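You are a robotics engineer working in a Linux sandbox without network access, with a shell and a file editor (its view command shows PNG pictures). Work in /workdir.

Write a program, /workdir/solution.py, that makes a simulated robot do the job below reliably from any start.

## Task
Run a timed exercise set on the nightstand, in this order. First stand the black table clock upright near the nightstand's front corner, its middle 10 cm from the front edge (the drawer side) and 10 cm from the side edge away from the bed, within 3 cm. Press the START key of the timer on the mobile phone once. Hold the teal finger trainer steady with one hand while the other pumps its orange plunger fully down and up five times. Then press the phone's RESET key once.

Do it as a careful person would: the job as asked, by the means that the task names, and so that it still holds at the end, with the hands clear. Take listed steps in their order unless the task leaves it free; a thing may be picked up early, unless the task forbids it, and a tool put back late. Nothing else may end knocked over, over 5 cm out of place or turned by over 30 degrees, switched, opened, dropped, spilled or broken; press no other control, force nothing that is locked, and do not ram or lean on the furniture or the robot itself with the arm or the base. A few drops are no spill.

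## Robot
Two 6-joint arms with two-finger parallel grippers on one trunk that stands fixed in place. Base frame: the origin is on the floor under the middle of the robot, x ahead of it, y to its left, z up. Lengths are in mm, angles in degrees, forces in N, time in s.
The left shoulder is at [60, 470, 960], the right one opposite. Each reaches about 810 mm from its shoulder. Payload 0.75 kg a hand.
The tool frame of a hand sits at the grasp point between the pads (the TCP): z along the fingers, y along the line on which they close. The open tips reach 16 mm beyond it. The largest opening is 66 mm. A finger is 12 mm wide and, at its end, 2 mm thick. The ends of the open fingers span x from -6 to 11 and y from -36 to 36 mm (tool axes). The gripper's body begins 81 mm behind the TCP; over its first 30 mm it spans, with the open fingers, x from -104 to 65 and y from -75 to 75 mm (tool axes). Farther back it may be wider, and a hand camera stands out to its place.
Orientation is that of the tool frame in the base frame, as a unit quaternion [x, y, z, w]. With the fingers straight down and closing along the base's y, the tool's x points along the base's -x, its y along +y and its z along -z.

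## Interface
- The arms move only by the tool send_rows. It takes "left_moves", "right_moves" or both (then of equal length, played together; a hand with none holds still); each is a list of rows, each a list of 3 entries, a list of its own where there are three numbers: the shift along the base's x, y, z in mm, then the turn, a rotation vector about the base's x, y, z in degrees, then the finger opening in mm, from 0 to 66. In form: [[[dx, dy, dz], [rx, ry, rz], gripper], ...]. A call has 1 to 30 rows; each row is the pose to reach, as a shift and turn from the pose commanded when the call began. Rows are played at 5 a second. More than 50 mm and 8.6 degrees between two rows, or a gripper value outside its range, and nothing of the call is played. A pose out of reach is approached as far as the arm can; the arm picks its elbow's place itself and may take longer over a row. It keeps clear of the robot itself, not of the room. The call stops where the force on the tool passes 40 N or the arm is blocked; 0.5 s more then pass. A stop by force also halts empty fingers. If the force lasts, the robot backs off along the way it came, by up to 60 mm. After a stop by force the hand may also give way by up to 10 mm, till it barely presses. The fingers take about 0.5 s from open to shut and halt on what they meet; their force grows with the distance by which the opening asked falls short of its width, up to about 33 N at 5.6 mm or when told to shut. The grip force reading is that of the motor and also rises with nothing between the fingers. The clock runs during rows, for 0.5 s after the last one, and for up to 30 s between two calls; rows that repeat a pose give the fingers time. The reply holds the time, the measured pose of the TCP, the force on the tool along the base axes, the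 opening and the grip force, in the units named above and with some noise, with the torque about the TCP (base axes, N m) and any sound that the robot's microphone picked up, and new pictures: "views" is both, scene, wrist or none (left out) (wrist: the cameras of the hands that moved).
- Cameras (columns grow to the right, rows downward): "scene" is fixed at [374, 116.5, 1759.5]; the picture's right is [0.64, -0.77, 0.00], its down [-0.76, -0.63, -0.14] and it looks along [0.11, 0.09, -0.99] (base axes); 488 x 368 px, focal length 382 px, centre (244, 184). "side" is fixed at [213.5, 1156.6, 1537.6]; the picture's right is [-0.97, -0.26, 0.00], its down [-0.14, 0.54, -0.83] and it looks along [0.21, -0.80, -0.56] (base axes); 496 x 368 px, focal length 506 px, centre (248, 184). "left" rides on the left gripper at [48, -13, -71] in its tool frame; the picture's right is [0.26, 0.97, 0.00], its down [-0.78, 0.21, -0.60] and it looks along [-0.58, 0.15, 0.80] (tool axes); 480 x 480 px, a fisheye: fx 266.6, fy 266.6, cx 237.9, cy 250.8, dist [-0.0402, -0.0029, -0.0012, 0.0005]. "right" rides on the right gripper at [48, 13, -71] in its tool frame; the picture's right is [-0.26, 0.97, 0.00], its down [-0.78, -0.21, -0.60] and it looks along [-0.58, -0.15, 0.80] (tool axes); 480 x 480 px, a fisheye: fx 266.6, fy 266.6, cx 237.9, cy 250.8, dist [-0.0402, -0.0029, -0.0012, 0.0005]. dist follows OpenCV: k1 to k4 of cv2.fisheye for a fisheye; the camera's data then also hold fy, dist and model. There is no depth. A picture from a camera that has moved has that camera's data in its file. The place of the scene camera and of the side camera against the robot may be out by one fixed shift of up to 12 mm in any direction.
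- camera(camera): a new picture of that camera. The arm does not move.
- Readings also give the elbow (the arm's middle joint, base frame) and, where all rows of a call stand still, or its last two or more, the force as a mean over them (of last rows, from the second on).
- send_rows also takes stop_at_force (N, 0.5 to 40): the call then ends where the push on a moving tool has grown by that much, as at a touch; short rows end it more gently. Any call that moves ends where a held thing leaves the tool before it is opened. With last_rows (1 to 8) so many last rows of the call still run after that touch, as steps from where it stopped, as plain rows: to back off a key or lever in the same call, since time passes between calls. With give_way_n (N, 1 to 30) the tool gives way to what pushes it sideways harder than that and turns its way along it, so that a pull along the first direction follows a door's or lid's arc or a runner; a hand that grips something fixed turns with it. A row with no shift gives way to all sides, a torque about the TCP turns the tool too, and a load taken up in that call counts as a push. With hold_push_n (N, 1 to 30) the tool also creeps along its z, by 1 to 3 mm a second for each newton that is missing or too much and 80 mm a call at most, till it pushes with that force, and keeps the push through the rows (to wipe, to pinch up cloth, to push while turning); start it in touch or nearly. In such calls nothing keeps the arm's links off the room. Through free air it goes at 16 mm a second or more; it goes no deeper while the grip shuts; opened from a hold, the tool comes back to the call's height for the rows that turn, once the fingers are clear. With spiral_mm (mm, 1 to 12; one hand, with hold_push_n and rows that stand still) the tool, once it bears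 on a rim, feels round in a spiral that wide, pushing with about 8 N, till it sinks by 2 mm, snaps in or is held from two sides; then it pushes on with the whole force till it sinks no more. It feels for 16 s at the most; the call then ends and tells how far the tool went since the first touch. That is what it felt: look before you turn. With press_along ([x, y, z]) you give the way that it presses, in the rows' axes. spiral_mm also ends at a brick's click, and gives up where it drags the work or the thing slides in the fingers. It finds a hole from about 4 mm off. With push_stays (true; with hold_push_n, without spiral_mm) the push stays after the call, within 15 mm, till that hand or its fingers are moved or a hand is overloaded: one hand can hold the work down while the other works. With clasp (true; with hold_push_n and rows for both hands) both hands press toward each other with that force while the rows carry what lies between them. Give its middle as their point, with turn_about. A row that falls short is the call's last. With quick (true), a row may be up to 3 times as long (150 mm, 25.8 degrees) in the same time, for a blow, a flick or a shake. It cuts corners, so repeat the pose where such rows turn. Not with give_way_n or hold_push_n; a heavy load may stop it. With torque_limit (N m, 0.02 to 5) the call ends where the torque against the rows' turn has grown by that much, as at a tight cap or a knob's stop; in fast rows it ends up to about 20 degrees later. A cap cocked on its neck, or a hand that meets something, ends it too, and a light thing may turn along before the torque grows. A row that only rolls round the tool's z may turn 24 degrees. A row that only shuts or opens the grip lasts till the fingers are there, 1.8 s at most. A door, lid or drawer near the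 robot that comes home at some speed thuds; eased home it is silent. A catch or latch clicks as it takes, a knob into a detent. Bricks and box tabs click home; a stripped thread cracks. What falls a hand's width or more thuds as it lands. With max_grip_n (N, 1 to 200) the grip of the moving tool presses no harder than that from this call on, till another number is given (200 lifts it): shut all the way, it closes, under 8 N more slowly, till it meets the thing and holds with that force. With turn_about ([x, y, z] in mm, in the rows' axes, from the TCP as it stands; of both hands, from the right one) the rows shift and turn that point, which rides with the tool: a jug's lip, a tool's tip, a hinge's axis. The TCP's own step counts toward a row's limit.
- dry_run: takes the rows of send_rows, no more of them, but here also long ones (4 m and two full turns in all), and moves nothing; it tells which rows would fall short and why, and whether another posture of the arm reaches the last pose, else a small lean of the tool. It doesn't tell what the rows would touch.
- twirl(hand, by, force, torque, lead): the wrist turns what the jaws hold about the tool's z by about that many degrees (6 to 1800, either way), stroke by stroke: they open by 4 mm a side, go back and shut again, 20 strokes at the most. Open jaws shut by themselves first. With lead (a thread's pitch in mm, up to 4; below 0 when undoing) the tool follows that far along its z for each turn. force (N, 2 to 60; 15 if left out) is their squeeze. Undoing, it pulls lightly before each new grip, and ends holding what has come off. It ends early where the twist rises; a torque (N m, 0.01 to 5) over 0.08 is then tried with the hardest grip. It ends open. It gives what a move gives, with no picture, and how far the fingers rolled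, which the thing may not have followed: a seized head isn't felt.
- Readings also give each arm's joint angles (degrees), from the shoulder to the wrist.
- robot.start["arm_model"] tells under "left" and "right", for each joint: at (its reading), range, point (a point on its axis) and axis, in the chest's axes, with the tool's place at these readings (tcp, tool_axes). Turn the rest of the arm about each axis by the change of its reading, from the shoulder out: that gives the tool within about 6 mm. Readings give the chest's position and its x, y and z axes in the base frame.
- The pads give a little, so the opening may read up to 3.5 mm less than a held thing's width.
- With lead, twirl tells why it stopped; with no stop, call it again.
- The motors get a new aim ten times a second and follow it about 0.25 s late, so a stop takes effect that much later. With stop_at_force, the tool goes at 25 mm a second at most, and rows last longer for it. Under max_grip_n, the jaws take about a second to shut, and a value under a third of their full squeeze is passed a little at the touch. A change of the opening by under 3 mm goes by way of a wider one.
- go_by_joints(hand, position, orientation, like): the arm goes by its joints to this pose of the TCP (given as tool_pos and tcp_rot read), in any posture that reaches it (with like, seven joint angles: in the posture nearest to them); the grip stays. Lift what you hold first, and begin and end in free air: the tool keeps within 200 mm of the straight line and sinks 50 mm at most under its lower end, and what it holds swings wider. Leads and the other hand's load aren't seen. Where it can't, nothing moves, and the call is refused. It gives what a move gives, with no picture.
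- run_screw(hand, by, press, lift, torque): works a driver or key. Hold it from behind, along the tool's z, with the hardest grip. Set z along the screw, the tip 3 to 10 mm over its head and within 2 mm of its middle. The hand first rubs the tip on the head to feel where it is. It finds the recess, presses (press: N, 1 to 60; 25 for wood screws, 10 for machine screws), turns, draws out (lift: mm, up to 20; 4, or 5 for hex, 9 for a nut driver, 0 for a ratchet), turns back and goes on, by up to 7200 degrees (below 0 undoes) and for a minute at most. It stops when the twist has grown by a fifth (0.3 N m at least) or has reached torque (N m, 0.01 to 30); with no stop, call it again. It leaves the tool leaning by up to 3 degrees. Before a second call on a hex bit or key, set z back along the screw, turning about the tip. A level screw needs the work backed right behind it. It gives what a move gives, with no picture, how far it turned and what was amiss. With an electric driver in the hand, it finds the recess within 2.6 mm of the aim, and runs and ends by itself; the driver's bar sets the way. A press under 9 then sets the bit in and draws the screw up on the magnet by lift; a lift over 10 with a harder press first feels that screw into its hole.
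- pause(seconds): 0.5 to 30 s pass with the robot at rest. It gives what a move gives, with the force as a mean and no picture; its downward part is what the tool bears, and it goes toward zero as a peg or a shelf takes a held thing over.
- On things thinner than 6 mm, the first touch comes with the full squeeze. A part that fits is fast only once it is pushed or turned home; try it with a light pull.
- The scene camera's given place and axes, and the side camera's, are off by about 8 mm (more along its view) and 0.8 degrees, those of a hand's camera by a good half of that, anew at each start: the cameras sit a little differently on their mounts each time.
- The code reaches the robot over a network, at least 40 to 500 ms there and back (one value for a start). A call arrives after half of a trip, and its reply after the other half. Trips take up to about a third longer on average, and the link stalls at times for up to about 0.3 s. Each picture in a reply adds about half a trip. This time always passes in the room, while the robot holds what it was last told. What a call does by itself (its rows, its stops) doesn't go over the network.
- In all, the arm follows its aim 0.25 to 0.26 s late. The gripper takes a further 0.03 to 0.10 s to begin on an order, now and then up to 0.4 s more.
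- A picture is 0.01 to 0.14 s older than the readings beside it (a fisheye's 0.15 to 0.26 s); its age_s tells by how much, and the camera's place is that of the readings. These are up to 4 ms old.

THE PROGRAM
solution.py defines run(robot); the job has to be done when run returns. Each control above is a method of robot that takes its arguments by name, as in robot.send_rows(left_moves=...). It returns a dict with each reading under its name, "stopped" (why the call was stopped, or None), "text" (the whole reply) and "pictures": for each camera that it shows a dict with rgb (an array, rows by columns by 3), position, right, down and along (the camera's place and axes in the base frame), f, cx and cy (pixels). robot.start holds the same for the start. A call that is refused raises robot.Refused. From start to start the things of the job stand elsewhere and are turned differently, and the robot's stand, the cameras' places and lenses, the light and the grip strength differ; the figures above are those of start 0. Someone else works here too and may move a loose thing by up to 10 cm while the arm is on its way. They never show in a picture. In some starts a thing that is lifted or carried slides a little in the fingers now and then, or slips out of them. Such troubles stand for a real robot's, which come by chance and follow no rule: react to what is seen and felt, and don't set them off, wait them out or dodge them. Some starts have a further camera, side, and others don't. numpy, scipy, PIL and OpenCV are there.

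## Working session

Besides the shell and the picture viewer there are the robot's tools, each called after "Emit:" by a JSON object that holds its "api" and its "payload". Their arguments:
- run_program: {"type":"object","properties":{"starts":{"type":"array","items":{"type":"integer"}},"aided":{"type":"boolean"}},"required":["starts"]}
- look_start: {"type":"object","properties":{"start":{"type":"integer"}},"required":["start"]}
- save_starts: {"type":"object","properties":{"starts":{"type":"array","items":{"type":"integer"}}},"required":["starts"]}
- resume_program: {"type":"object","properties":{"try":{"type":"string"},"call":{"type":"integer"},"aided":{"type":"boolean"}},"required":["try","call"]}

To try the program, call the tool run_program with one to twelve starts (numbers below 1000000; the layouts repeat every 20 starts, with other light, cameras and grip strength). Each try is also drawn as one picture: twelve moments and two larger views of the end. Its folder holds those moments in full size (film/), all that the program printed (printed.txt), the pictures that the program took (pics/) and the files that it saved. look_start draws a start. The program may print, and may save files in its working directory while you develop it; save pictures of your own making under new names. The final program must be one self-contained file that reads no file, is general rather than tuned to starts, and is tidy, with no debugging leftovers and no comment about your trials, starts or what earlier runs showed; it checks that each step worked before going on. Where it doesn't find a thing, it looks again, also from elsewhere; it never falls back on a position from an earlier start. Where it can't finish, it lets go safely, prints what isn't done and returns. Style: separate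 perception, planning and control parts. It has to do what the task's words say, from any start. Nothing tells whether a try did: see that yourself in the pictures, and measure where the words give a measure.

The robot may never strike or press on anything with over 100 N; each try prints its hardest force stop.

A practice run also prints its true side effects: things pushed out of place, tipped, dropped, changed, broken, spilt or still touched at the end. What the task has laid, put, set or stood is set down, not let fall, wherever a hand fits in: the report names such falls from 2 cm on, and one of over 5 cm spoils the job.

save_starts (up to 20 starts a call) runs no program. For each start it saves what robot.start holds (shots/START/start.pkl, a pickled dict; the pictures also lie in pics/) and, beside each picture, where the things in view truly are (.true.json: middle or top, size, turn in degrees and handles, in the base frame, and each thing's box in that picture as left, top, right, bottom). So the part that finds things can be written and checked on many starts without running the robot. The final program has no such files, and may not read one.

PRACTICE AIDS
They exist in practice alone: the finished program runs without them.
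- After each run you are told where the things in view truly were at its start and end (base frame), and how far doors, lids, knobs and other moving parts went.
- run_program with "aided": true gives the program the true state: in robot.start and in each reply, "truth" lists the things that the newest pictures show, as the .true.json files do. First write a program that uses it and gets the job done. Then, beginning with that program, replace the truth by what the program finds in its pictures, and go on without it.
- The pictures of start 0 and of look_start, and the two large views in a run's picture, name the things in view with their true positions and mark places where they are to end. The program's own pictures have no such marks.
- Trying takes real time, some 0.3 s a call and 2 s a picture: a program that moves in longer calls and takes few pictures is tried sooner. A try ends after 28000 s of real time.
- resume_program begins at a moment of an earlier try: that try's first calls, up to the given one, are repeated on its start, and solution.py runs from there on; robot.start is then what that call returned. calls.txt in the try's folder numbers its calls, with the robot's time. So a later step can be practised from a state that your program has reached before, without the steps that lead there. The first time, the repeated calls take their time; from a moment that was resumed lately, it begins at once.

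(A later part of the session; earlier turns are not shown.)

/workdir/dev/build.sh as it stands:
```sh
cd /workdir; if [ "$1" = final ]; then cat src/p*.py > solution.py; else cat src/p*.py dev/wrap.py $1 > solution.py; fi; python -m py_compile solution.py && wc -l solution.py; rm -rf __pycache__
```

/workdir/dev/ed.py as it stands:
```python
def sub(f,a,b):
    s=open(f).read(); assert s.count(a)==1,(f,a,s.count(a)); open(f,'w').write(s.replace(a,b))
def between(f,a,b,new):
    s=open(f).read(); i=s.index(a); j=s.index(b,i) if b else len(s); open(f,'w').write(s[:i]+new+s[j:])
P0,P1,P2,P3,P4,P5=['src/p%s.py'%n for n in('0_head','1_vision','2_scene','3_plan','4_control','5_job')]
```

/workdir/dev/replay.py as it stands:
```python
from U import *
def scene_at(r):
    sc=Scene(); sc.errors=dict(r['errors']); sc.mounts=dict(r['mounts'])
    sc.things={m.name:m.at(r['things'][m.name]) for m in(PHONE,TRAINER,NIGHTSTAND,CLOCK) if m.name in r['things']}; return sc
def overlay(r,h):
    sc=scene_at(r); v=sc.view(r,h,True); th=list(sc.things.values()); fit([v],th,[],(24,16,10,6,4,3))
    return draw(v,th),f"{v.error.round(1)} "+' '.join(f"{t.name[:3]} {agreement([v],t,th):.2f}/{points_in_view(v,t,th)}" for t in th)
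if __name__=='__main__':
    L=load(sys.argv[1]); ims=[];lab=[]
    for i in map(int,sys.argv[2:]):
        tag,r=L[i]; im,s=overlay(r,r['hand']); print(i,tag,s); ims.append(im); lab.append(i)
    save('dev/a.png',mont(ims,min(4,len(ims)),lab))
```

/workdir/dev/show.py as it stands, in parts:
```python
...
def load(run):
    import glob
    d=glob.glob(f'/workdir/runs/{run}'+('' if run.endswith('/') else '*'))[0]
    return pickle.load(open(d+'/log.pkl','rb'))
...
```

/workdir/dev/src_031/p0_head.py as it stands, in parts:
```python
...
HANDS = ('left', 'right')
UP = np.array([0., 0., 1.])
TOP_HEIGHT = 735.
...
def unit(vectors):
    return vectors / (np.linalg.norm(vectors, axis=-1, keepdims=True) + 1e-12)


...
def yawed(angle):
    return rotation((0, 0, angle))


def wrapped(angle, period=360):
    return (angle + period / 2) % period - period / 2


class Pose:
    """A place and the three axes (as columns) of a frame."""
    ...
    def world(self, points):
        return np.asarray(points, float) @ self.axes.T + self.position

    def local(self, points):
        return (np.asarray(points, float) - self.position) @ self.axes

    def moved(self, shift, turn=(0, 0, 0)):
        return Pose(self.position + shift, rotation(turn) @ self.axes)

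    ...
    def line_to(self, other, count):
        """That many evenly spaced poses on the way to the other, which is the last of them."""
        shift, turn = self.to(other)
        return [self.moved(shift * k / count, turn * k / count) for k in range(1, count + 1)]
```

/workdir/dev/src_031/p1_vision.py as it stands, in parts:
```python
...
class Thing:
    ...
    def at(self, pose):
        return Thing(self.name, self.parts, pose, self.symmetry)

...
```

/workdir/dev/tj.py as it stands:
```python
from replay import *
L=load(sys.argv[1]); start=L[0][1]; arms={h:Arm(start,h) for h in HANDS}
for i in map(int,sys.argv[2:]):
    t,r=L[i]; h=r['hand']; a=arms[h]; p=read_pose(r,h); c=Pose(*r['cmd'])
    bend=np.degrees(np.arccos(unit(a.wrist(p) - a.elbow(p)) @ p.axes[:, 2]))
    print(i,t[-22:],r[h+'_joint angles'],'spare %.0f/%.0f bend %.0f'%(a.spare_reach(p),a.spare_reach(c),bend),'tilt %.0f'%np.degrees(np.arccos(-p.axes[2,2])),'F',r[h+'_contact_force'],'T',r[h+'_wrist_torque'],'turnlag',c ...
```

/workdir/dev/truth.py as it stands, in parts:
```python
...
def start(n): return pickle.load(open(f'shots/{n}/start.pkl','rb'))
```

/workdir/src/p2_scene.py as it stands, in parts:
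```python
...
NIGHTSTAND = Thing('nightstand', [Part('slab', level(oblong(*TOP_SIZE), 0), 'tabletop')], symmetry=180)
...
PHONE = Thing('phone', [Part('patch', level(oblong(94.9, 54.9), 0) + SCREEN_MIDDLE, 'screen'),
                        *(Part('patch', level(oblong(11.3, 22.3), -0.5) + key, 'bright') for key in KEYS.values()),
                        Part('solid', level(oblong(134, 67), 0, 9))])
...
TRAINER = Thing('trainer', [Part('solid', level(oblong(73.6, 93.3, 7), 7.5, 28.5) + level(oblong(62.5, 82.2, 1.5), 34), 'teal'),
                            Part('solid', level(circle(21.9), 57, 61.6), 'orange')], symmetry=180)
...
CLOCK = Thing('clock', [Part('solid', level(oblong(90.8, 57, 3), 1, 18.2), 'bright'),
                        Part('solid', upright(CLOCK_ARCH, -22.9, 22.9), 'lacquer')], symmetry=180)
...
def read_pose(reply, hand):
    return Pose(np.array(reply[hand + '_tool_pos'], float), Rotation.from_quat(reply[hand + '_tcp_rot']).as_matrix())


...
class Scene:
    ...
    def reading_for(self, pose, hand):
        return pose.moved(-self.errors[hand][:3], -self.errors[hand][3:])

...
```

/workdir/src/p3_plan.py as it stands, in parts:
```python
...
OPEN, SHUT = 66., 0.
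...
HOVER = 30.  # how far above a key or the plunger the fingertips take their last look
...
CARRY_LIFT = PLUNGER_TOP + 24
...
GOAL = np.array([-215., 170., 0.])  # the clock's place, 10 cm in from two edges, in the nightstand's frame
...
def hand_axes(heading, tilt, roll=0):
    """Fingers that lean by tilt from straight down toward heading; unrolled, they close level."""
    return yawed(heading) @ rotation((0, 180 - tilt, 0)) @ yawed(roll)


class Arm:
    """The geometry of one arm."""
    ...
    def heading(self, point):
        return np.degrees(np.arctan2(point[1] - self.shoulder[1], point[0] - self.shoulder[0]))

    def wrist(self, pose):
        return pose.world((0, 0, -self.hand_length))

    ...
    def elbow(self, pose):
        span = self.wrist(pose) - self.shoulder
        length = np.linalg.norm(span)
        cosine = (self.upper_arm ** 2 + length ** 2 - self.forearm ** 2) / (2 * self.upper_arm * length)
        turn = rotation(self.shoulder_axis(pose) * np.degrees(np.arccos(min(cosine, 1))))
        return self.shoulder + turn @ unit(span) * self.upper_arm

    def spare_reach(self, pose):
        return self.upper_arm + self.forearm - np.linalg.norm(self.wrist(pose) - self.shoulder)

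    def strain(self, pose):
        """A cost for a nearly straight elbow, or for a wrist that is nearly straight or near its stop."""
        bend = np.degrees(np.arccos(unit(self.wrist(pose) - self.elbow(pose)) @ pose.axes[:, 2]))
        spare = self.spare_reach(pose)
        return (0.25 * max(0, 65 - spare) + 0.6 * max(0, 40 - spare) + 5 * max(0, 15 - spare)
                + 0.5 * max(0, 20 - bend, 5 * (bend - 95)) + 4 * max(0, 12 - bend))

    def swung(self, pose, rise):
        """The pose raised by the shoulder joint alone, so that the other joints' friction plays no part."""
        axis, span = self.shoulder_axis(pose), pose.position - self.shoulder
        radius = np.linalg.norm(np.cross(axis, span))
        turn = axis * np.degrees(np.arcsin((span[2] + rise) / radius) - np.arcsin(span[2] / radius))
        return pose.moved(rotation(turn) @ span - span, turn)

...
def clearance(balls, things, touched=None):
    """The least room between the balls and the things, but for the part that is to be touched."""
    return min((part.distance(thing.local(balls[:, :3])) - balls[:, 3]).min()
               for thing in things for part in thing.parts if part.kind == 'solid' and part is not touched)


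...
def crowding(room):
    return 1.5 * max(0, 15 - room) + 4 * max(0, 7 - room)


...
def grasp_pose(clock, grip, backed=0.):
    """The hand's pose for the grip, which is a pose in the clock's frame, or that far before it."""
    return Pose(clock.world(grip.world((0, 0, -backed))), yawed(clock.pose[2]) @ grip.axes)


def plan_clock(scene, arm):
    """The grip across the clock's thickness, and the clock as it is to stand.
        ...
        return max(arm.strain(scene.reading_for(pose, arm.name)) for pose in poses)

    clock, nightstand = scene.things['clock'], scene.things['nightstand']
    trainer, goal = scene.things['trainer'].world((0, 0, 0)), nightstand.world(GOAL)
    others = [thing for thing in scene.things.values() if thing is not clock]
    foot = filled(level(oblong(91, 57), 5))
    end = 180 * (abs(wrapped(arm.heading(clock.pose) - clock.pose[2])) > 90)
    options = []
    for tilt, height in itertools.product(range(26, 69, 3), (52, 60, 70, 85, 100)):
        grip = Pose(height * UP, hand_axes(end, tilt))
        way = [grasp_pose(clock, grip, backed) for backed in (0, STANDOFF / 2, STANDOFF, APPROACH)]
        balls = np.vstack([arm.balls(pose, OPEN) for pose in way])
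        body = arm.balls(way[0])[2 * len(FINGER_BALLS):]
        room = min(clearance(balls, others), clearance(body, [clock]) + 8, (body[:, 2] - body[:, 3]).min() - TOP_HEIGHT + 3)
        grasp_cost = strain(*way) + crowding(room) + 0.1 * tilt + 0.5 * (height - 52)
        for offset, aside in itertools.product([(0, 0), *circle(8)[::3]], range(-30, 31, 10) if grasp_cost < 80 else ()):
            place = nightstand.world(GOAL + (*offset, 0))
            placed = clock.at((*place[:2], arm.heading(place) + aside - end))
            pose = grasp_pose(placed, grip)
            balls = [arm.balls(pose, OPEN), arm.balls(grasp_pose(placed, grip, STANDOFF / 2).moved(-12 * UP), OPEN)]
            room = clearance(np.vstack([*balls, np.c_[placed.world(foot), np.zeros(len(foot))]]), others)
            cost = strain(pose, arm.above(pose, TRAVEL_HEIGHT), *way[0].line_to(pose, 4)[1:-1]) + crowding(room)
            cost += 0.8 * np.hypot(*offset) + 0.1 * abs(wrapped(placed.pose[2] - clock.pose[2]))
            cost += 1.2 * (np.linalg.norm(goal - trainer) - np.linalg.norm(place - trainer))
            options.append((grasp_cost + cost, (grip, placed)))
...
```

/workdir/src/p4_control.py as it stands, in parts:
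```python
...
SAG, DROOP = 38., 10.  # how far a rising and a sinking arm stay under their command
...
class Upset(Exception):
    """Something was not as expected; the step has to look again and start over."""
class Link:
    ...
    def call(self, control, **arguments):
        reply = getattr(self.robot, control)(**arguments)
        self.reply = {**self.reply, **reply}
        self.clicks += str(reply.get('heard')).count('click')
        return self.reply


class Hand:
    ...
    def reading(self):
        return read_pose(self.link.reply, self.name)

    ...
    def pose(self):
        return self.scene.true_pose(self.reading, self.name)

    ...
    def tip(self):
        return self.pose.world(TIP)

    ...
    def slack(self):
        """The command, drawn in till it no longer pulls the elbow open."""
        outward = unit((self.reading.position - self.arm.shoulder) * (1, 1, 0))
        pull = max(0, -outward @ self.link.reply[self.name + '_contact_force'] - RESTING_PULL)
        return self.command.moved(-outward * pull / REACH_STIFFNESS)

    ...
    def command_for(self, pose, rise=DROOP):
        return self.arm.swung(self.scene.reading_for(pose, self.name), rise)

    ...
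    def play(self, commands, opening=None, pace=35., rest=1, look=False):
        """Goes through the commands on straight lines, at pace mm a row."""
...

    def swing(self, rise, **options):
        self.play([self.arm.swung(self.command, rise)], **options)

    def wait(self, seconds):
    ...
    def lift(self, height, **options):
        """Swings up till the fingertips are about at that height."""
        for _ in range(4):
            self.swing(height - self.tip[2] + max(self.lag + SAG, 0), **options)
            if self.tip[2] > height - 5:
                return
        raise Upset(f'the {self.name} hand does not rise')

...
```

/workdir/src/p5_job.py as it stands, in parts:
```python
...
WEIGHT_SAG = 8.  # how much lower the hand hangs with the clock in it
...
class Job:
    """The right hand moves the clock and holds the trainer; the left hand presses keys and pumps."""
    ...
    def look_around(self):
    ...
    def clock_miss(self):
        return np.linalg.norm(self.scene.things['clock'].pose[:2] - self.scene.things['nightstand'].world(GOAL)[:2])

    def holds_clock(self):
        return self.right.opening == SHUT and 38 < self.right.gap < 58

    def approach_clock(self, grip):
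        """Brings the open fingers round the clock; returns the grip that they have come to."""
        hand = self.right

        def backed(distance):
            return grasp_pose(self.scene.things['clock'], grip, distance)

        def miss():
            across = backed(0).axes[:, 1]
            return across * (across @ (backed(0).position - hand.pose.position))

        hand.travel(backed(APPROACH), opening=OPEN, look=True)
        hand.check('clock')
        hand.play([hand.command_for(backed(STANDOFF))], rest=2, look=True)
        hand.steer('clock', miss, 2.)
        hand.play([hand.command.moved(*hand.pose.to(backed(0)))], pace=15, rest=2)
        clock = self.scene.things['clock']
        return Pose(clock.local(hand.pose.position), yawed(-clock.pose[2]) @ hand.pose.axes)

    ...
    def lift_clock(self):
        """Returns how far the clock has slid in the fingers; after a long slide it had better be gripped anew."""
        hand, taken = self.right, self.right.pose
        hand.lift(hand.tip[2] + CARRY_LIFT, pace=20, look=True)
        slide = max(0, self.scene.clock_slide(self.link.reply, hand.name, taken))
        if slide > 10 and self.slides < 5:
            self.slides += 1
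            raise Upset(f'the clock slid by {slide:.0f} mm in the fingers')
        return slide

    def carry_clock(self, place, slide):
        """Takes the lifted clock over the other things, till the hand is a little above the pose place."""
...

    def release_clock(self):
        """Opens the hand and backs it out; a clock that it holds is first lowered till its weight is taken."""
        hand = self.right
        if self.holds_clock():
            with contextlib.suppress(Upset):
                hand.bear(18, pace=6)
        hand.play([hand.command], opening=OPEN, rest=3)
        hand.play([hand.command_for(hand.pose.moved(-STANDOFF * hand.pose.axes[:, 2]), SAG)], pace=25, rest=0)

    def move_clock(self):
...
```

```bash
cd /workdir; cat > dev/tstops.py <<'E'
from replay import *
import gc
for d in sorted(sum((glob.glob(f'runs/{a}*') for a in sys.argv[1:]),[])):
    L=load(d[5:]+'/'); arms={h:Arm(L[0][1],h) for h in HANDS}; out=[]
    for i,(t,r) in enumerate(L):
        if 'hand' not in r: continue
        h=r['hand']; a=arms[h]; q=L[i-1][1]
        if ('lift' in t and 'clock' in t and 'lift' not in L[i-1][0]):
            out.append(f"lift spare {a.spare_reach(read_pose(q,h)):.0f} F0 {np.round(q[h+'_contact_force'])} F1 {np.round(r[h+'_contact_force'])} lag {read_pose(r,h).position[2]-r['cmd'][0][2]:.0f}")
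        if r.get('stopped'): out.append(f"STOP {i} {t[-24:]} spare {a.spare_reach(read_pose(q,h)):.0f}->{a.spare_reach(read_pose(r,h)):.0f} {r['stopped'][8:18]}")
    print(d[5:],' | '.join(out[:3])); del L; gc.collect()
E
python dev/tstops.py 028 029 030 031 032; cat dev/resume.py; cat dev/tplan6.py
```

```text
028_start12 lift spare 143 F0 [-8. -7.  6.] F1 [  1.  -1. -13.] lag -46 | STOP 69 exercise/pump/sink/swing spare 90->90 in row 2 (
028_start15 lift spare 91 F0 [-10.  -9.   8.] F1 [ -0.  -1. -11.] lag -54
028_start21 lift spare 95 F0 [-11. -11.   6.] F1 [  2.   2. -11.] lag -54
028_start22 lift spare 150 F0 [-7. -7.  5.] F1 [  0.   2. -13.] lag -45
028_start23 lift spare 96 F0 [-8. -7.  3.] F1 [  8.   6. -10.] lag -51
028_start24 lift spare 148 F0 [-9. -9.  6.] F1 [-1. -2.  1.] lag -37 | STOP 20 k/carry_clock/lift/swing spare 148->149 in row 7 ( | lift spare 134 F0 [-11. -10.   6.] F1 [ -0.   1. -14.] lag -49
028_start25 lift spare 92 F0 [-12.  -8.   6.] F1 [  1.   3. -12.] lag -56
028_start26 lift spare 163 F0 [-7. -8.  7.] F1 [ -1.   0. -14.] lag -44
028_start27 lift spare 96 F0 [-12. -10.   8.] F1 [ -2.  -1. -12.] lag -54
028_start28 lift spare 135 F0 [-8. -6.  5.] F1 [  0.  -0. -13.] lag -47
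029_start29 lift spare 147 F0 [-12. -12.   6.] F1 [  4.   5. -12.] lag -48
029_start30 lift spare 116 F0 [-10.  -8.   6.] F1 [  2.   3. -12.] lag -52
029_start31 lift spare 109 F0 [-6. -8.  6.] F1 [  1.   3. -14.] lag -50
029_start32 lift spare 141 F0 [-8. -8.  6.] F1 [ -1.   0. -13.] lag -46
029_start33 lift spare 109 F0 [-10. -10.   7.] F1 [-1. -2.  0.] lag -40 | STOP 20 k/carry_clock/lift/swing spare 109->110 in row 7 ( | lift spare 95 F0 [-11.  -9.   7.] F1 [  1.   0. -12.] lag -52
029_start34 lift spare 176 F0 [-6. -6.  6.] F1 [  0.  -0. -14.] lag -43
029_start35 lift spare 91 F0 [-10.  -7.   6.] F1 [ -2.   1. -11.] lag -53
029_start36 lift spare 156 F0 [-8. -7.  6.] F1 [  0.   0. -14.] lag -44
029_start37 lift spare 134 F0 [-8. -9.  5.] F1 [ -0.   3. -14.] lag -52
029_start38 lift spare 154 F0 [-10.  -7.   6.] F1 [ -4.  -2. -13.] lag -47
029_start40 lift spare 158 F0 [-11. -10.   6.] F1 [  7.   7. -11.] lag -41
029_start43 lift spare 93 F0 [-14. -12.   4.] F1 [  5.   5. -10.] lag -50
030_start15 lift spare 89 F0 [-10.  -8.   7.] F1 [  0.   1. -12.] lag -54
030_start24 lift spare 149 F0 [-7. -7.  6.] F1 [  4.   5. -11.] lag -47
030_start33 lift spare 109 F0 [-8. -9.  6.] F1 [  0.   2. -12.] lag -51
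030_start39 lift spare 108 F0 [-10.  -8.   5.] F1 [  2.  -1. -13.] lag -46
030_start41 lift spare 93 F0 [-9. -8.  7.] F1 [  0.   2. -11.] lag -55
030_start42 lift spare 156 F0 [-7. -9.  7.] F1 [-1. -0. -0.] lag -35 | STOP 20 k/carry_clock/lift/swing spare 156->157 in row 9 ( | lift spare 141 F0 [-8. -5.  4.] F1 [ -1.   0. -13.] lag -48
030_start44 lift spare 149 F0 [-9. -8.  6.] F1 [  2.   4. -13.] lag -48
030_start45 lift spare 91 F0 [-10.  -7.   7.] F1 [ -3.  -2. -12.] lag -56
030_start46 lift spare 161 F0 [-8. -8.  6.] F1 [  1.   2. -14.] lag -45
030_start47 lift spare 94 F0 [-10. -10.   4.] F1 [  8.   8. -10.] lag -52
031_start24 lift spare 149 F0 [-8. -6.  7.] F1 [ 1.  0. -0.] lag -36 | STOP 20 ck/lift_clock/lift/swing spare 149->149 in row 9 (
031_start42 lift spare 153 F0 [-7. -8.  6.] F1 [  2.   3. -12.] lag -46
031_start45 lift spare 92 F0 [-9. -5.  6.] F1 [ -2.   1. -12.] lag -56
031_start48 lift spare 134 F0 [-11. -10.   6.] F1 [  0.   0. -13.] lag -47
031_start49 lift spare 144 F0 [-12. -11.   6.] F1 [ -2.   2. -12.] lag -47
031_start50 lift spare 116 F0 [-10.  -8.   4.] F1 [  2.   0. -12.] lag -52
031_start51 lift spare 108 F0 [-10. -12.   7.] F1 [ -0.   2. -11.] lag -54
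031_start52 lift spare 142 F0 [-8. -8.  8.] F1 [  1.   2. -14.] lag -47
031_start53 lift spare 110 F0 [ -8. -11.   6.] F1 [  1.   2. -11.] lag -51
031_start54 lift spare 175 F0 [-6. -6.  7.] F1 [ -0.  -1. -15.] lag -42
031_start55 lift spare 90 F0 [-8. -5.  6.] F1 [ -1.   0. -12.] lag -53 | STOP 78 exercise/pump spare 129->128 in row 5 (
031_start56 lift spare 159 F0 [-8. -6.  5.] F1 [  2.   3. -11.] lag -47
032_start24 lift spare 136 F0 [-10. -11.   8.] F1 [ 3.  3. -3.] lag -40 | lift spare 119 F0 [-5. -4.  7.] F1 [  1.   1. -15.] lag -50
032_start42 lift spare 145 F0 [-6. -3.  6.] F1 [ -1.  -1. -13.] lag -46
032_start57 lift spare 126 F0 [-6. -6.  8.] F1 [  4.   6. -15.] lag -48
032_start59 lift spare 96 F0 [-7. -7.  5.] F1 [  7.   9. -12.] lag -47
032_start61 lift spare 60 F0 [ -7. -10.   5.] F1 [  0.  -1. -12.] lag -55 | lift spare 44 F0 [-11. -13.   5.] F1 [-15. -17.   2.] lag -126 | STOP 40 ck/lift_clock/lift/swing spare 44->45 in row 5 (
032_start67 lift spare 65 F0 [-6. -6.  8.] F1 [  3.   2. -11.] lag -54

def resumed(robot, run, call):
    """Rebuilds the job's state at a logged call."""
    L = pickle.load(open(f'/workdir/runs/{run}/log.pkl', 'rb'))
    r = L[call][1]
    robot.start.setdefault('arm_model', L[0][1]['arm_model'])
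    robot.start['arm_model'] = L[0][1]['arm_model']; robot.start['pictures'] = L[0][1]['pictures']
    job = Job(robot)
    job.scene.errors = dict(r['errors']); job.scene.mounts = dict(r['mounts'])
    job.scene.things = {m.name: m.at(r['things'][m.name]) for m in (PHONE, TRAINER, NIGHTSTAND, CLOCK) if m.name in r['things']}
    for tag, q in L[1:call + 1]:
        if 'hand' in q:
            hand = getattr(job, q['hand']); hand.command = Pose(*q['cmd']); hand.opening = q['kw'][q['hand'] + '_moves'][-1][2]
    return job
from rep import *
import time, solution as S
seen={}
for d in sorted(glob.glob('runs/0[23]*/log.pkl'))[::-1]:
    n=int(d.split('start')[1].split('/')[0])%20
    if n in seen or d[5:8]<'026': continue
    L=load(d[5:-7]); g=[i for i,(t,r) in enumerate(L) if ('grasp_clock' in t or 'approach_clock' in t)]
    if not g: continue
    seen[n]=(L[0][1],L[g[0]][1])
pickle.dump({n:({k:v for k,v in a.items() if k!='pictures'},{k:v for k,v in b.items() if k!='pictures'}) for n,(a,b) in seen.items()},open('dev/layouts.pkl','wb'))
for n,(st,r) in sorted(seen.items()):
    sc=scene_at(r); arm=Arm(st,'right'); t0=time.time(); grip,placed=plan_clock(sc,arm); dt=time.time()-t0
    c=sc.things['clock']; others=[t for t in sc.things.values() if t is not c]
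    g,p=grasp_pose(c,grip),grasp_pose(placed,grip)
    print(n,'h',grip.position[2],'tilt %.0f'%np.degrees(np.arccos(-grip.axes[2,2])),'room grasp %.0f place %.0f'%(clearance(arm.balls(g,OPEN),others),clearance(arm.balls(p,OPEN),others)),'strain %.0f %.0f'%(arm.strain(g),arm.strain(p)),'yaw %.0f'%wrapped(placed.pose[2]-sc.things['nightstand'].pose[2],180),'off',(sc.things['nightstand'].local(placed.world((0,0,0)))-GOAL).round(),'%.1fs'%dt)
```

```bash
cd /workdir
cat > dev/resume.py <<'E'

def resumed(robot, run, call):
    """Rebuilds the job's state at a logged call."""
    L = pickle.load(open(f'/workdir/runs/{run}/log.pkl', 'rb'))
    r = L[call][1]
    robot.start['arm_model'] = L[0][1]['arm_model']; robot.start['pictures'] = L[0][1]['pictures']
    job = Job(robot)
    job.scene.errors = dict(r['errors']); job.scene.mounts = dict(r['mounts'])
    job.scene.things = {m.name: m.at(r['things'][m.name]) for m in (PHONE, TRAINER, NIGHTSTAND, CLOCK) if m.name in r['things']}
    for h, (p, a, o, f) in r['state']['hands'].items():
        hand = getattr(job, h); hand.command, hand.opening, hand.free_lag = Pose(p, a), o, f
    if 'hand' in r: getattr(job, r['hand']).command = Pose(*r['cmd'])
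    job.strokes, job.clicked = r['state']['strokes'], dict(r['state']['clicked'])
    return job
E
cat > dev/e2.py <<'E'

def _run(robot):
    job = resumed(robot, '032_start61', 39); h = job.right
    base = h.command
    out = unit((h.reading.position - h.arm.shoulder) * (1, 1, 0))
    def say(*a): print(*a, 'spare %.0f tip %.0f lag %.0f' % (h.arm.spare_reach(h.reading), h.tip[2], h.lag), np.round(job.link.reply['right_contact_force']), flush=True)
    def back(b):
        for _ in range(3):
            try:
                h.play([h.arm.swung(b.moved(-4 * out), 15), b.moved(-4 * out), b], pace=10); return
            except Upset as e: say('   back', str(e)[30:50])
    for extra in (0, 20):
        b = base.moved(extra * out)
        for pace, bias, first in ((20, 0, 0), (10, 0, 0), (20, 8, 0), (10, 8, 0), (6, 0, 0), (10, 16, 0), (20, 16, 0)):
            back(b)
            try:
                h.play([h.arm.swung(h.command.moved(bias * out), 125)], pace=pace); say(extra, pace, bias, 'ok')
            except Upset as e: say(extra, pace, bias, str(e)[26:44]); continue
            try:
                h.play([h.command.moved(-50 * out)], pace=pace); say('    carry ok')
                h.play([h.command.moved(50 * out)], pace=pace)
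            except Upset as e: say('    carry', str(e)[26:44])
E
cat dev/resume.py dev/e2.py > dev/x.py; sh dev/build.sh dev/x.py; sed -n 38,42p runs/032_start61/calls.txt | cut -c1-150
```

```text
1333 solution.py
38 78.0 s send_rows
39 80.2 s send_rows
40 81.8 s send_rows
41 83.1 s send_rows
42 84.8 s send_rows
```

Emit:
{"api": "resume_program", "payload": {"try": "032_start61", "call": 39, "aided": true}}

```text
start 61: the program ran to its end; ended at 159 s after 36 calls; force stops 16, the hardest at 40 N; side effects: clock is still touched; picture: runs/033_start61/film.png
truly, at the start (base frame, mm): table clock middle [551.0, 15.0, 802.0], turned -149.0 degrees; nightstand top top [523.0, 297.0, 735.0], turned -135.0 degrees; phone start key middle [565.0, 137.0, 745.0], slid to -0.0 (shut 0.0, open 1.0); finger press trainer middle [433.0, 47.0, 752.0], turned -131.0 degrees; trainer plunger middle [433.0, 47.0, 788.0], slid to -0.0 (shut 0.0, open 15.0); phone reset key middle [584.0, 157.0, 745.0], slid to -0.0 (shut 0.0, open 1.0); mobile phone middle [537.0, 184.0, 740.0], turned -45.0 degrees; bedside lamp switch middle [673.0, 232.0, 782.0], slid to -0.0 (shut 0.0, open 4.0); bedside lamp middle [764.0, 212.0, 1132.0], turned -135.0 degrees
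truly, at the end (base frame, mm): table clock middle [595.0, 58.0, 852.0], turned -149.0 degrees; nightstand top top [523.0, 297.0, 735.0], turned -135.0 degrees; phone start key middle [565.0, 137.0, 745.0], slid to -0.0 (shut 0.0, open 1.0); finger press trainer middle [433.0, 47.0, 752.0], turned -131.0 degrees; trainer plunger middle [433.0, 47.0, 788.0], slid to -0.0 (shut 0.0, open 15.0); phone reset key middle [584.0, 157.0, 745.0], slid to -0.0 (shut 0.0, open 1.0); mobile phone middle [537.0, 184.0, 740.0], turned -45.0 degrees; bedside lamp switch middle [673.0, 232.0, 782.0], slid to -0.0 (shut 0.0, open 4.0); bedside lamp middle [764.0, 212.0, 1132.0], turned -135.0 degrees; top nightstand drawer middle [586.0, 253.0, 600.0], slid to 0.0 (shut 0.0, open 330.0); bedside lamp plug middle [912.0, -20.0, 600.0], turned -135.0 degrees
truly, parts that move: phone start key slides from 0 (shut) to 1 (open) mm: -0 at the start, -0 to -0 on the way, -0 at the end; trainer plunger slides from 0 (shut) to 15 (open) mm: -0 at the start, -0 to -0 on the way, -0 at the end; phone reset key slides from 0 (shut) to 1 (open) mm: -0 at the start, -0 to -0 on the way, -0 at the end; bedside lamp switch slides from 0 (shut) to 4 (open) mm: -0 at the start, -0 to -0 on the way, -0 at the end; top nightstand drawer slides from 0 (shut) to 330 (open) mm: 0 at the start, 0 to 0 on the way, 0 at the end
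0 20 0 (stopped in row 5  spare 45 tip 775 lag 0 [-12. -16.   2.]
0 10 0 (stopped in row 9  spare 44 tip 784 lag 0 [-1. -1. -2.]
0 20 8 (stopped in row 8  spare 34 tip 819 lag 0 [ 8. 10.  0.]
0 10 8 (stopped in row 14 spare 34 tip 824 lag 0 [ 6.  8. -1.]
0 6 0 (stopped in row 10 spare 45 tip 788 lag 0 [-6. -7. -1.]
0 10 16 ok spare 23 tip 874 lag -40 [ 18.  22. -10.]
    carry (stopped in row 2  spare 26 tip 863 lag 0 [-16. -22.  -2.]
0 20 16 ok spare 25 tip 869 lag -45 [ 10.  12. -14.]
    carry (stopped in row 2  spare 28 tip 857 lag 0 [-16. -20.  -2.]
20 20 0 (stopped in row 7  spare 22 tip 806 lag 0 [ 8. 10. -1.]
20 10 0 (stopped in row 8  spare 24 tip 790 lag 0 [ 8.  9. -2.]
20 20 8 ok spare 11 tip 864 lag -49 [ 11.  11. -14.]
    carry (stopped in row 2  spare 14 tip 850 lag 0 [-15. -19.  -0.]
20 10 8 ok spare 11 tip 867 lag -47 [  4.   5. -16.]
    carry (stopped in row 2  spare 13 tip 857 lag 0 [-21. -25.  -2.]
20 6 0 (stopped in row 11 spare 25 tip 793 lag 0 [ 7. 10. -2.]
20 10 16 ok spare 4 tip 913 lag -1 [-0.  0.  2.]
    carry (stopped in row 3  spare 9 tip 852 lag 0 [-20. -23.  -2.]
   back pped in row 4 (right spare 16 tip 802 lag 0 [-20. -24.  -1.]
   back pped in row 3 (right spare 24 tip 783 lag 0 [-21. -26.   3.]
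20 20 16 ok spare 2 tip 907 lag -7 [-16. -21.  -1.]
    carry (stopped in row 2  spare 8 tip 832 lag 0 [-18. -20.  -2.]
```

```bash
cd /workdir; sh dev/build.sh; cat > dev/tplan7.py <<'E'
from rep import *
D=pickle.load(open('dev/layouts.pkl','rb'))
for n in map(int,sys.argv[1:]):
    st,r=D[n]; sc=scene_at(r); arm=Arm(st,'right'); c=sc.things['clock']; others=[t for t in sc.things.values() if t is not c]
    end = 180 * (abs(wrapped(arm.heading(c.pose) - c.pose[2])) > 90)
    print('layout',n,'clock',c.pose.round(),'misalign %.0f'%wrapped(c.pose[2]+end-arm.heading(c.pose)),'(spare/minbend/room)')
    for h in (52,60,70,85,100):
        s=[]
        for tilt in range(41,69,3):
            grip=Pose(h*UP,hand_axes(end,tilt)); way=[grasp_pose(c,grip,b) for b in (0,40,80,150)]
            balls=np.vstack([arm.balls(p,OPEN) for p in way]); body=arm.balls(way[0])[8:]
            room=min(clearance(balls,others),clearance(body,[c])+8,(body[:,2]-body[:,3]).min()-TOP_HEIGHT+3)
            bend=min(np.degrees(np.arccos(unit(arm.wrist(p)-arm.elbow(p))@p.axes[:,2])) for p in way)
            s.append(f"{tilt}:{arm.spare_reach(sc.reading_for(way[0],'right')):3.0f}/{bend:2.0f}/{room:3.0f}")
        print('  ',h,' '.join(s))
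E
python dev/tplan7.py 1 3 5 7 15 19; python - <<'E'
import sys; sys.path.insert(0,'dev')
from rep import *
D=pickle.load(open('dev/layouts.pkl','rb'))
for n,(st,r) in sorted(D.items()):
    sc=scene_at(r); arm=Arm(st,'right'); grip,placed=plan_clock(sc,arm)
    print(n,int(grip.position[2]),'%.0f'%np.degrees(np.arccos(-grip.axes[2,2])),'spare %.0f %.0f'%tuple(arm.spare_reach(sc.reading_for(grasp_pose(c,grip),'right')) for c in (sc.things['clock'],placed)),end=' | ')
E
```

```text
1297 solution.py
layout 1 clock [549.  18.  31.] misalign -13 (spare/minbend/room)
   52 41: 47/25/  8 44: 54/21/  9 47: 60/18/  8 50: 66/16/  7 53: 72/15/  4 56: 77/15/ -1 59: 81/16/ -6 62: 84/18/-10 65: 87/22/-15 68: 89/25/-17
   60 41: 47/26/ 11 44: 54/22/ 10 47: 61/18/  8 50: 67/16/  7 53: 73/15/  6 56: 77/15/  6 59: 82/16/  2 62: 85/18/ -2 65: 88/21/ -7 68: 90/25/-12
   70 41: 47/27/ 14 44: 55/23/ 12 47: 61/19/ 10 50: 68/16/  8 53: 73/15/  6 56: 78/15/  6 59: 83/16/  5 62: 87/18/  4 65: 90/21/  3 68: 92/24/ -2
   85 41: 47/29/ 26 44: 55/24/ 27 47: 62/20/ 25 50: 68/17/ 23 53: 74/16/ 21 56: 79/15/ 18 59: 84/15/ 16 62: 88/17/ 13 65: 91/20/ 11 68: 94/23/  8
   100 41: 47/31/ 31 44: 54/26/ 30 47: 61/22/ 29 50: 68/19/ 29 53: 74/16/ 29 56: 80/15/ 28 59: 85/15/ 28 62: 89/17/ 27 65: 93/19/ 26 68: 96/22/ 23
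layout 3 clock [558. -67.  31.] misalign -8 (spare/minbend/room)
   52 41:100/15/  8 44:107/11/  9 47:113/ 9/ 11 50:119/ 8/ 13 53:124/11/ 15 56:128/14/ 15 59:132/18/ 15 62:135/22/ 15 65:137/27/ 12 68:139/31/  7
   60 41:101/16/ 13 44:108/12/ 14 47:114/ 9/ 15 50:120/ 8/ 15 53:125/10/ 15 56:129/13/ 15 59:133/18/ 15 62:136/22/ 15 65:139/26/ 15 68:141/31/ 15
   70 41:101/17/ 16 44:108/13/ 16 47:115/10/ 15 50:121/ 8/ 15 53:126/10/ 15 56:131/13/ 15 59:135/17/ 15 62:138/21/ 15 65:141/25/ 15 68:143/30/ 15
   85 41:101/19/ 26 44:108/14/ 27 47:115/11/ 25 50:121/ 9/ 23 53:127/ 9/ 21 56:132/12/ 18 59:136/15/ 16 62:140/20/ 15 65:143/24/ 15 68:145/28/ 15
   100 41:100/21/ 31 44:108/16/ 30 47:115/12/ 29 50:121/ 9/ 29 53:127/ 9/ 29 56:133/11/ 28 59:137/14/ 28 62:141/18/ 27 65:145/22/ 26 68:147/27/ 23
layout 5 clock [604. -38.  31.] misalign -8 (spare/minbend/room)
   52 41: 40/22/  8 44: 48/17/  9 47: 54/12/ 11 50: 61/ 9/ 13 53: 66/ 8/ 15 56: 71/ 8/ 17 59: 76/10/ 18 62: 80/14/ 17 65: 83/18/ 12 68: 85/22/  7
   60 41: 41/23/ 13 44: 48/18/ 14 47: 55/13/ 16 50: 61/10/ 16 53: 67/ 8/ 18 56: 72/ 8/ 20 59: 77/10/ 21 62: 81/13/ 23 65: 84/17/ 20 68: 87/21/ 15
   70 41: 41/25/ 20 44: 48/19/ 20 47: 55/14/ 22 50: 62/10/ 23 53: 68/ 9/ 23 56: 73/ 8/ 24 59: 78/10/ 25 62: 82/13/ 23 65: 85/16/ 23 68: 88/21/ 22
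   85 41: 41/27/ 26 44: 48/21/ 27 47: 56/16/ 26 50: 62/12/ 26 53: 68/ 9/ 26 56: 74/ 9/ 26 59: 79/ 9/ 26 62: 83/12/ 26 65: 87/15/ 26 68: 90/19/ 26
   100 41: 40/29/ 31 44: 48/23/ 30 47: 55/18/ 29 50: 62/13/ 29 53: 69/10/ 29 56: 75/ 9/ 28 59: 80/ 9/ 28 62: 85/11/ 27 65: 89/14/ 26 68: 92/18/ 26
layout 7 clock [561.   1.  31.] misalign -12 (spare/minbend/room)
   52 41: 44/24/  8 44: 51/20/  8 47: 58/16/  8 50: 64/14/  7 53: 70/14/  4 56: 75/13/  4 59: 79/15/  5 62: 82/18/  6 65: 85/21/  5 68: 88/25/  3
   60 41: 45/25/  9 44: 52/21/  8 47: 59/17/  8 50: 65/15/  7 53: 70/14/  7 56: 75/13/  6 59: 80/15/  5 62: 84/18/  6 65: 87/21/  6 68: 89/24/  6
   70 41: 45/26/ 14 44: 52/22/ 12 47: 59/18/ 10 50: 65/15/  8 53: 71/14/  7 56: 76/13/  6 59: 81/15/  6 62: 85/17/  6 65: 88/20/  6 68: 91/24/  6
   85 41: 45/28/ 26 44: 52/23/ 27 47: 59/19/ 25 50: 66/16/ 23 53: 72/14/ 21 56: 77/14/ 18 59: 82/14/ 16 62: 86/16/ 13 65: 90/19/ 11 68: 93/23/  8
   100 41: 44/30/ 31 44: 52/25/ 30 47: 59/21/ 29 50: 66/17/ 29 53: 72/15/ 29 56: 78/14/ 28 59: 83/14/ 28 62: 88/16/ 27 65: 91/19/ 26 68: 95/22/ 23
layout 15 clock [558.   7.  31.] misalign -13 (spare/minbend/room)
   52 41: 34/25/ -4 44: 41/20/ -6 47: 48/17/ -8 50: 54/15/ -8 53: 60/14/ -8 56: 65/14/ -9 59: 70/16/ -9 62: 74/18/-10 65: 77/21/-10 68: 80/25/-10
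   60 41: 34/26/  4 44: 41/21/  2 47: 48/18/  0 50: 55/15/ -2 53: 61/14/ -4 56: 66/14/ -7 59: 71/15/ -9 62: 75/18/-10 65: 78/21/-10 68: 81/25/-10
   70 41: 34/27/ 14 44: 41/22/ 12 47: 49/18/ 10 50: 55/16/  8 53: 61/15/  6 56: 67/14/  3 59: 72/15/  1 62: 76/17/ -2 65: 80/20/ -4 68: 83/24/ -7
   85 41: 34/29/ 21 44: 41/24/ 20 47: 49/20/ 19 50: 55/17/ 18 53: 62/15/ 17 56: 67/14/ 16 59: 72/15/ 15 62: 77/17/ 13 65: 81/20/ 11 68: 84/23/  8
   100 41: 33/31/ 31 44: 41/26/ 30 47: 48/21/ 29 50: 55/18/ 29 53: 62/16/ 29 56: 68/15/ 28 59: 73/15/ 28 62: 78/16/ 27 65: 82/19/ 26 68: 86/22/ 23
layout 19 clock [524. -43.  31.] misalign -11 (spare/minbend/room)
   52 41: 98/16/  2 44:106/13/  2 47:113/11/  2 50:120/11/  2 53:125/14/  2 56:131/17/  2 59:136/21/  2 62:140/25/  2 65:143/29/  3 68:146/33/  3
   60 41: 99/16/  4 44:106/13/  2 47:113/11/  2 50:120/11/  2 53:126/13/  2 56:132/16/  2 59:137/20/  2 62:141/24/  2 65:144/29/  3 68:147/33/  3
   70 41: 99/17/ 14 44:106/14/ 12 47:114/12/ 10 50:121/11/  8 53:127/13/  6 56:133/16/  3 59:138/19/  2 62:142/23/  2 65:146/28/  3 68:149/32/  3
   85 41: 98/19/ 21 44:106/15/ 20 47:114/12/ 19 50:121/11/ 18 53:127/12/ 18 56:133/15/ 18 59:139/18/ 16 62:143/22/ 13 65:147/26/ 11 68:151/31/  8
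   100 41: 98/21/ 31 44:106/17/ 30 47:114/13/ 29 50:121/12/ 29 53:128/12/ 29 56:134/14/ 28 59:139/17/ 28 62:144/21/ 27 65:149/25/ 26 68:152/29/ 23
0 52 62 spare 152 65 | 1 52 47 spare 60 41 | 2 52 62 spare 148 57 | 3 52 59 spare 132 89 | 4 52 62 spare 140 49 | 5 60 68 spare 87 36 | 6 52 62 spare 148 40 | 7 52 50 spare 64 39 | 8 52 62 spare 126 54 | 9 52 59 spare 132 59 | 10 52 62 spare 104 51 | 11 52 65 spare 98 46 | 12 52 62 spare 130 55 | 13 52 62 spare 97 42 | 14 52 62 spare 161 51 | 15 85 59 spare 72 47 | 16 85 59 spare 153 61 | 17 52 62 spare 122 62 | 18 52 62 spare 145 64 | 19 70 38 spare 91 67 | 
```

```bash
cd /workdir; cp -r src dev/src_032; python - <<'E'
import sys; sys.path.insert(0,'dev')
from ed import *
sub(P3,'''    def wrist(self, pose):
''','''    def outward(self, pose):
        return unit((pose.position - self.shoulder) * (1, 1, 0))

    def wrist(self, pose):
''')
sub(P3,'''    def strain(self, pose):
''','''    def overreach(self, pose):
        """How much farther out the pose lies than the arm can lift a load without its force reading too high."""
        return max(0, 88 - self.spare_reach(pose))

    def stretched(self, pose, like):
        """The pose, moved outward if need be, so that a load that is far out at like is not drawn in."""
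        drawn_in = max(0, self.overreach(like) - self.overreach(pose))
        return pose.moved(self.outward(pose) * drawn_in)

    def strain(self, pose):
''')
sub(P3,"(52, 60, 70, 85, 100)","(52, 60, 70, 78, 85, 100)")
sub(P3,'''        grasp_cost = strain(*way) + crowding(room) + 0.1 * tilt + 0.5 * (height - 52)
''','''        grasp_cost = strain(*way) + crowding(room) + 0.1 * tilt + 0.5 * (height - 52)
        grasp_cost += min(arm.overreach(scene.reading_for(way[0], arm.name)), 25)
''')
sub(P4,'''        outward = unit((self.reading.position - self.arm.shoulder) * (1, 1, 0))
''','''        outward = self.arm.outward(self.reading)
''')
sub(P4,'''    def swing(self, rise, **options):
        self.play([self.arm.swung(self.command, rise)], **options)
''','''    def swing(self, rise, slant=0., **options):
        """Swings up or down; with a slant, the elbow opens by that many mm for each mm of the rise."""
        self.play([self.arm.swung(self.command.moved(self.arm.outward(self.command) * slant * rise), rise)], **options)
''')
sub(P5,'''        hand.lift(hand.tip[2] + CARRY_LIFT, pace=20, look=True)
''','''        slant = min(hand.arm.overreach(hand.reading) / 330, 0.14)
        hand.lift(hand.tip[2] + CARRY_LIFT, slant=slant, pace=20, look=True)
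''')
between(P5,'''        hand = self.right
        for _ in range(3):
            with contextlib.suppress(Upset):
                hand.play([hand.command_for(place, CARRY''','    def release_clock','''        hand = self.right
        over = hand.command_for(place, CARRY_LIFT + slide + SAG)
        for _ in range(3):
            with contextlib.suppress(Upset):
                hand.play([hand.arm.stretched(pose, hand.reading) for pose in hand.command.line_to(over, 4)], pace=25)
                break
            if not self.holds_clock():
                raise Upset('the clock slipped out of the fingers')
        hand.play([hand.command_for(place, HOVER + slide + DROOP + WEIGHT_SAG)], pace=15, rest=2)
        hand.free_lag = hand.lag

''')
E
sh dev/build.sh; python - <<'E'
import sys; sys.path.insert(0,'dev')
from rep import *
D=pickle.load(open('dev/layouts.pkl','rb'))
for n,(st,r) in sorted(D.items()):
    sc=scene_at(r); arm=Arm(st,'right'); grip,placed=plan_clock(sc,arm); c=sc.things['clock']; others=[t for t in sc.things.values() if t is not c]
    print(n,int(grip.position[2]),'%.0f'%np.degrees(np.arccos(-grip.axes[2,2])),'spare %.0f %.0f'%tuple(arm.spare_reach(sc.reading_for(grasp_pose(c,grip),'right')) for c in (sc.things['clock'],placed)),'room %.0f %.0f'%tuple(clearance(arm.balls(grasp_pose(k,grip),OPEN),others) for k in (c,placed)),end=' | ')
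    sc.things['clock']=placed.at(placed.pose+(15,15,0))
    try:
        grip,placed=plan_clock(sc,arm); print('again',int(grip.position[2]),'%.0f'%np.degrees(np.arccos(-grip.axes[2,2])),'spare %.0f'%arm.spare_reach(sc.reading_for(grasp_pose(sc.things['clock'],grip),'right')))
    except Failure as e: print(e)
E
```

```text
1313 solution.py
0 52 62 spare 152 65 room 28 38 | again 52 62 spare 45
1 85 62 spare 88 60 room 13 36 | again 60 68 spare 44
2 52 62 spare 148 57 room 39 30 | again 60 68 spare 44
3 52 59 spare 132 89 room 15 43 | again 52 62 spare 73
4 52 62 spare 140 49 room 23 40 | again 60 68 spare 38
5 60 68 spare 87 36 room 23 25 | no clear way in reach to move the clock
6 52 62 spare 148 40 room 22 20 | again 60 68 spare 29
7 60 68 spare 89 65 room 6 34 | again 60 68 spare 46
8 52 62 spare 126 54 room 32 33 | again 60 68 spare 42
9 52 59 spare 132 59 room 9 39 | again 52 62 spare 43
10 52 62 spare 104 51 room 29 24 | again 60 68 spare 38
11 52 65 spare 98 46 room 9 22 | again 60 68 spare 31
12 52 62 spare 130 55 room 14 31 | again 60 68 spare 42
13 52 62 spare 97 42 room 17 44 | again 60 68 spare 30
14 52 62 spare 161 51 room 63 37 | again 60 68 spare 37
15 100 68 spare 86 57 room 23 59 | again 60 68 spare 34
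16 85 59 spare 153 61 room 14 61 | again 52 62 spare 42
17 52 62 spare 122 62 room 23 37 | again 52 62 spare 43
18 52 62 spare 145 64 room 45 47 | again 52 62 spare 44
19 70 38 spare 91 67 room 16 51 | again 52 62 spare 94
```

```bash
cd /workdir; python - <<'E'
import sys; sys.path.insert(0,'dev')
from ed import *
sub(P5,'''                raise Upset('the clock slipped out of the fingers')
''','''                raise Upset('the clock slipped out of the fingers')
        else:
            raise Upset('the clock cannot be carried across')
''')
E
cat > dev/e2.py <<'E'

def _run(robot):
    job = resumed(robot, '032_start61', 39); h = job.right
    clock = job.scene.things['clock']
    grip = Pose(clock.local(h.pose.position), yawed(-clock.pose[2]) @ h.pose.axes)
    goal = job.scene.things['nightstand'].world(GOAL)
    placed = clock.at((*goal[:2], h.arm.heading(goal)))
    h.free_lag = -18
    try:
        slide = job.lift_clock(); job.carry_clock(grasp_pose(placed, grip), slide)
    except Upset as e: print(e)
    job.release_clock(); job.look_around(); print(job.clock_miss())
    for k in range(2):
        try: job.move_clock()
        except (Upset, Failure) as e: print(e)
        job.look_around(); print(job.clock_miss())
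E
cat dev/resume.py dev/e2.py > dev/x.py; sh dev/build.sh dev/x.py
```

```text
1345 solution.py
```

Emit:
{"api": "resume_program", "payload": {"try": "032_start61", "call": 39, "aided": true}}

```text
start 61: the program ran to its end; ended at 147 s after 42 calls; force stops 2, the hardest at 40 N; side effects: none; picture: runs/034_start61/film.png
truly, at the start (base frame, mm): table clock middle [551.0, 15.0, 802.0], turned -149.0 degrees; nightstand top top [523.0, 297.0, 735.0], turned -135.0 degrees; phone start key middle [565.0, 137.0, 745.0], slid to -0.0 (shut 0.0, open 1.0); finger press trainer middle [433.0, 47.0, 752.0], turned -131.0 degrees; trainer plunger middle [433.0, 47.0, 788.0], slid to -0.0 (shut 0.0, open 15.0); phone reset key middle [584.0, 157.0, 745.0], slid to -0.0 (shut 0.0, open 1.0); mobile phone middle [537.0, 184.0, 740.0], turned -45.0 degrees; bedside lamp switch middle [673.0, 232.0, 782.0], slid to -0.0 (shut 0.0, open 4.0); bedside lamp middle [764.0, 212.0, 1132.0], turned -135.0 degrees
truly, at the end (base frame, mm): table clock middle [396.0, 224.0, 802.0], turned -140.0 degrees; nightstand top top [523.0, 297.0, 735.0], turned -135.0 degrees; phone start key middle [565.0, 137.0, 745.0], slid to -0.0 (shut 0.0, open 1.0); finger press trainer middle [433.0, 47.0, 752.0], turned -131.0 degrees; trainer plunger middle [433.0, 47.0, 788.0], slid to -0.0 (shut 0.0, open 15.0); phone reset key middle [584.0, 157.0, 745.0], slid to -0.0 (shut 0.0, open 1.0); mobile phone middle [537.0, 184.0, 740.0], turned -45.0 degrees
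truly, parts that move: phone start key slides from 0 (shut) to 1 (open) mm: -0 at the start, -0 to -0 on the way, -0 at the end; trainer plunger slides from 0 (shut) to 15 (open) mm: -0 at the start, -0 to -0 on the way, -0 at the end; phone reset key slides from 0 (shut) to 1 (open) mm: -0 at the start, -0 to -0 on the way, -0 at the end; bedside lamp switch slides from 0 (shut) to 4 (open) mm: -0 at the start, -0 to -0 on the way, -0 at the end; top nightstand drawer slides from 0 (shut) to 330 (open) mm: 0 at the start, 0 to 0 on the way, 0 at the end
the right hand fell short (stopped in row 2 (right hand): the force on the tool passed its limit at 40 N (the readings are from after the stop); the commanded pose is now the measured one)
242.52611678579532
the right hand fell short (stopped in row 3 (right hand): the force on the tool passed its limit at 40 N (the readings are from after the stop); the commanded pose is now the measured one)
63.23395326977964
no clear way in reach to move the clock
63.264530430003404
```

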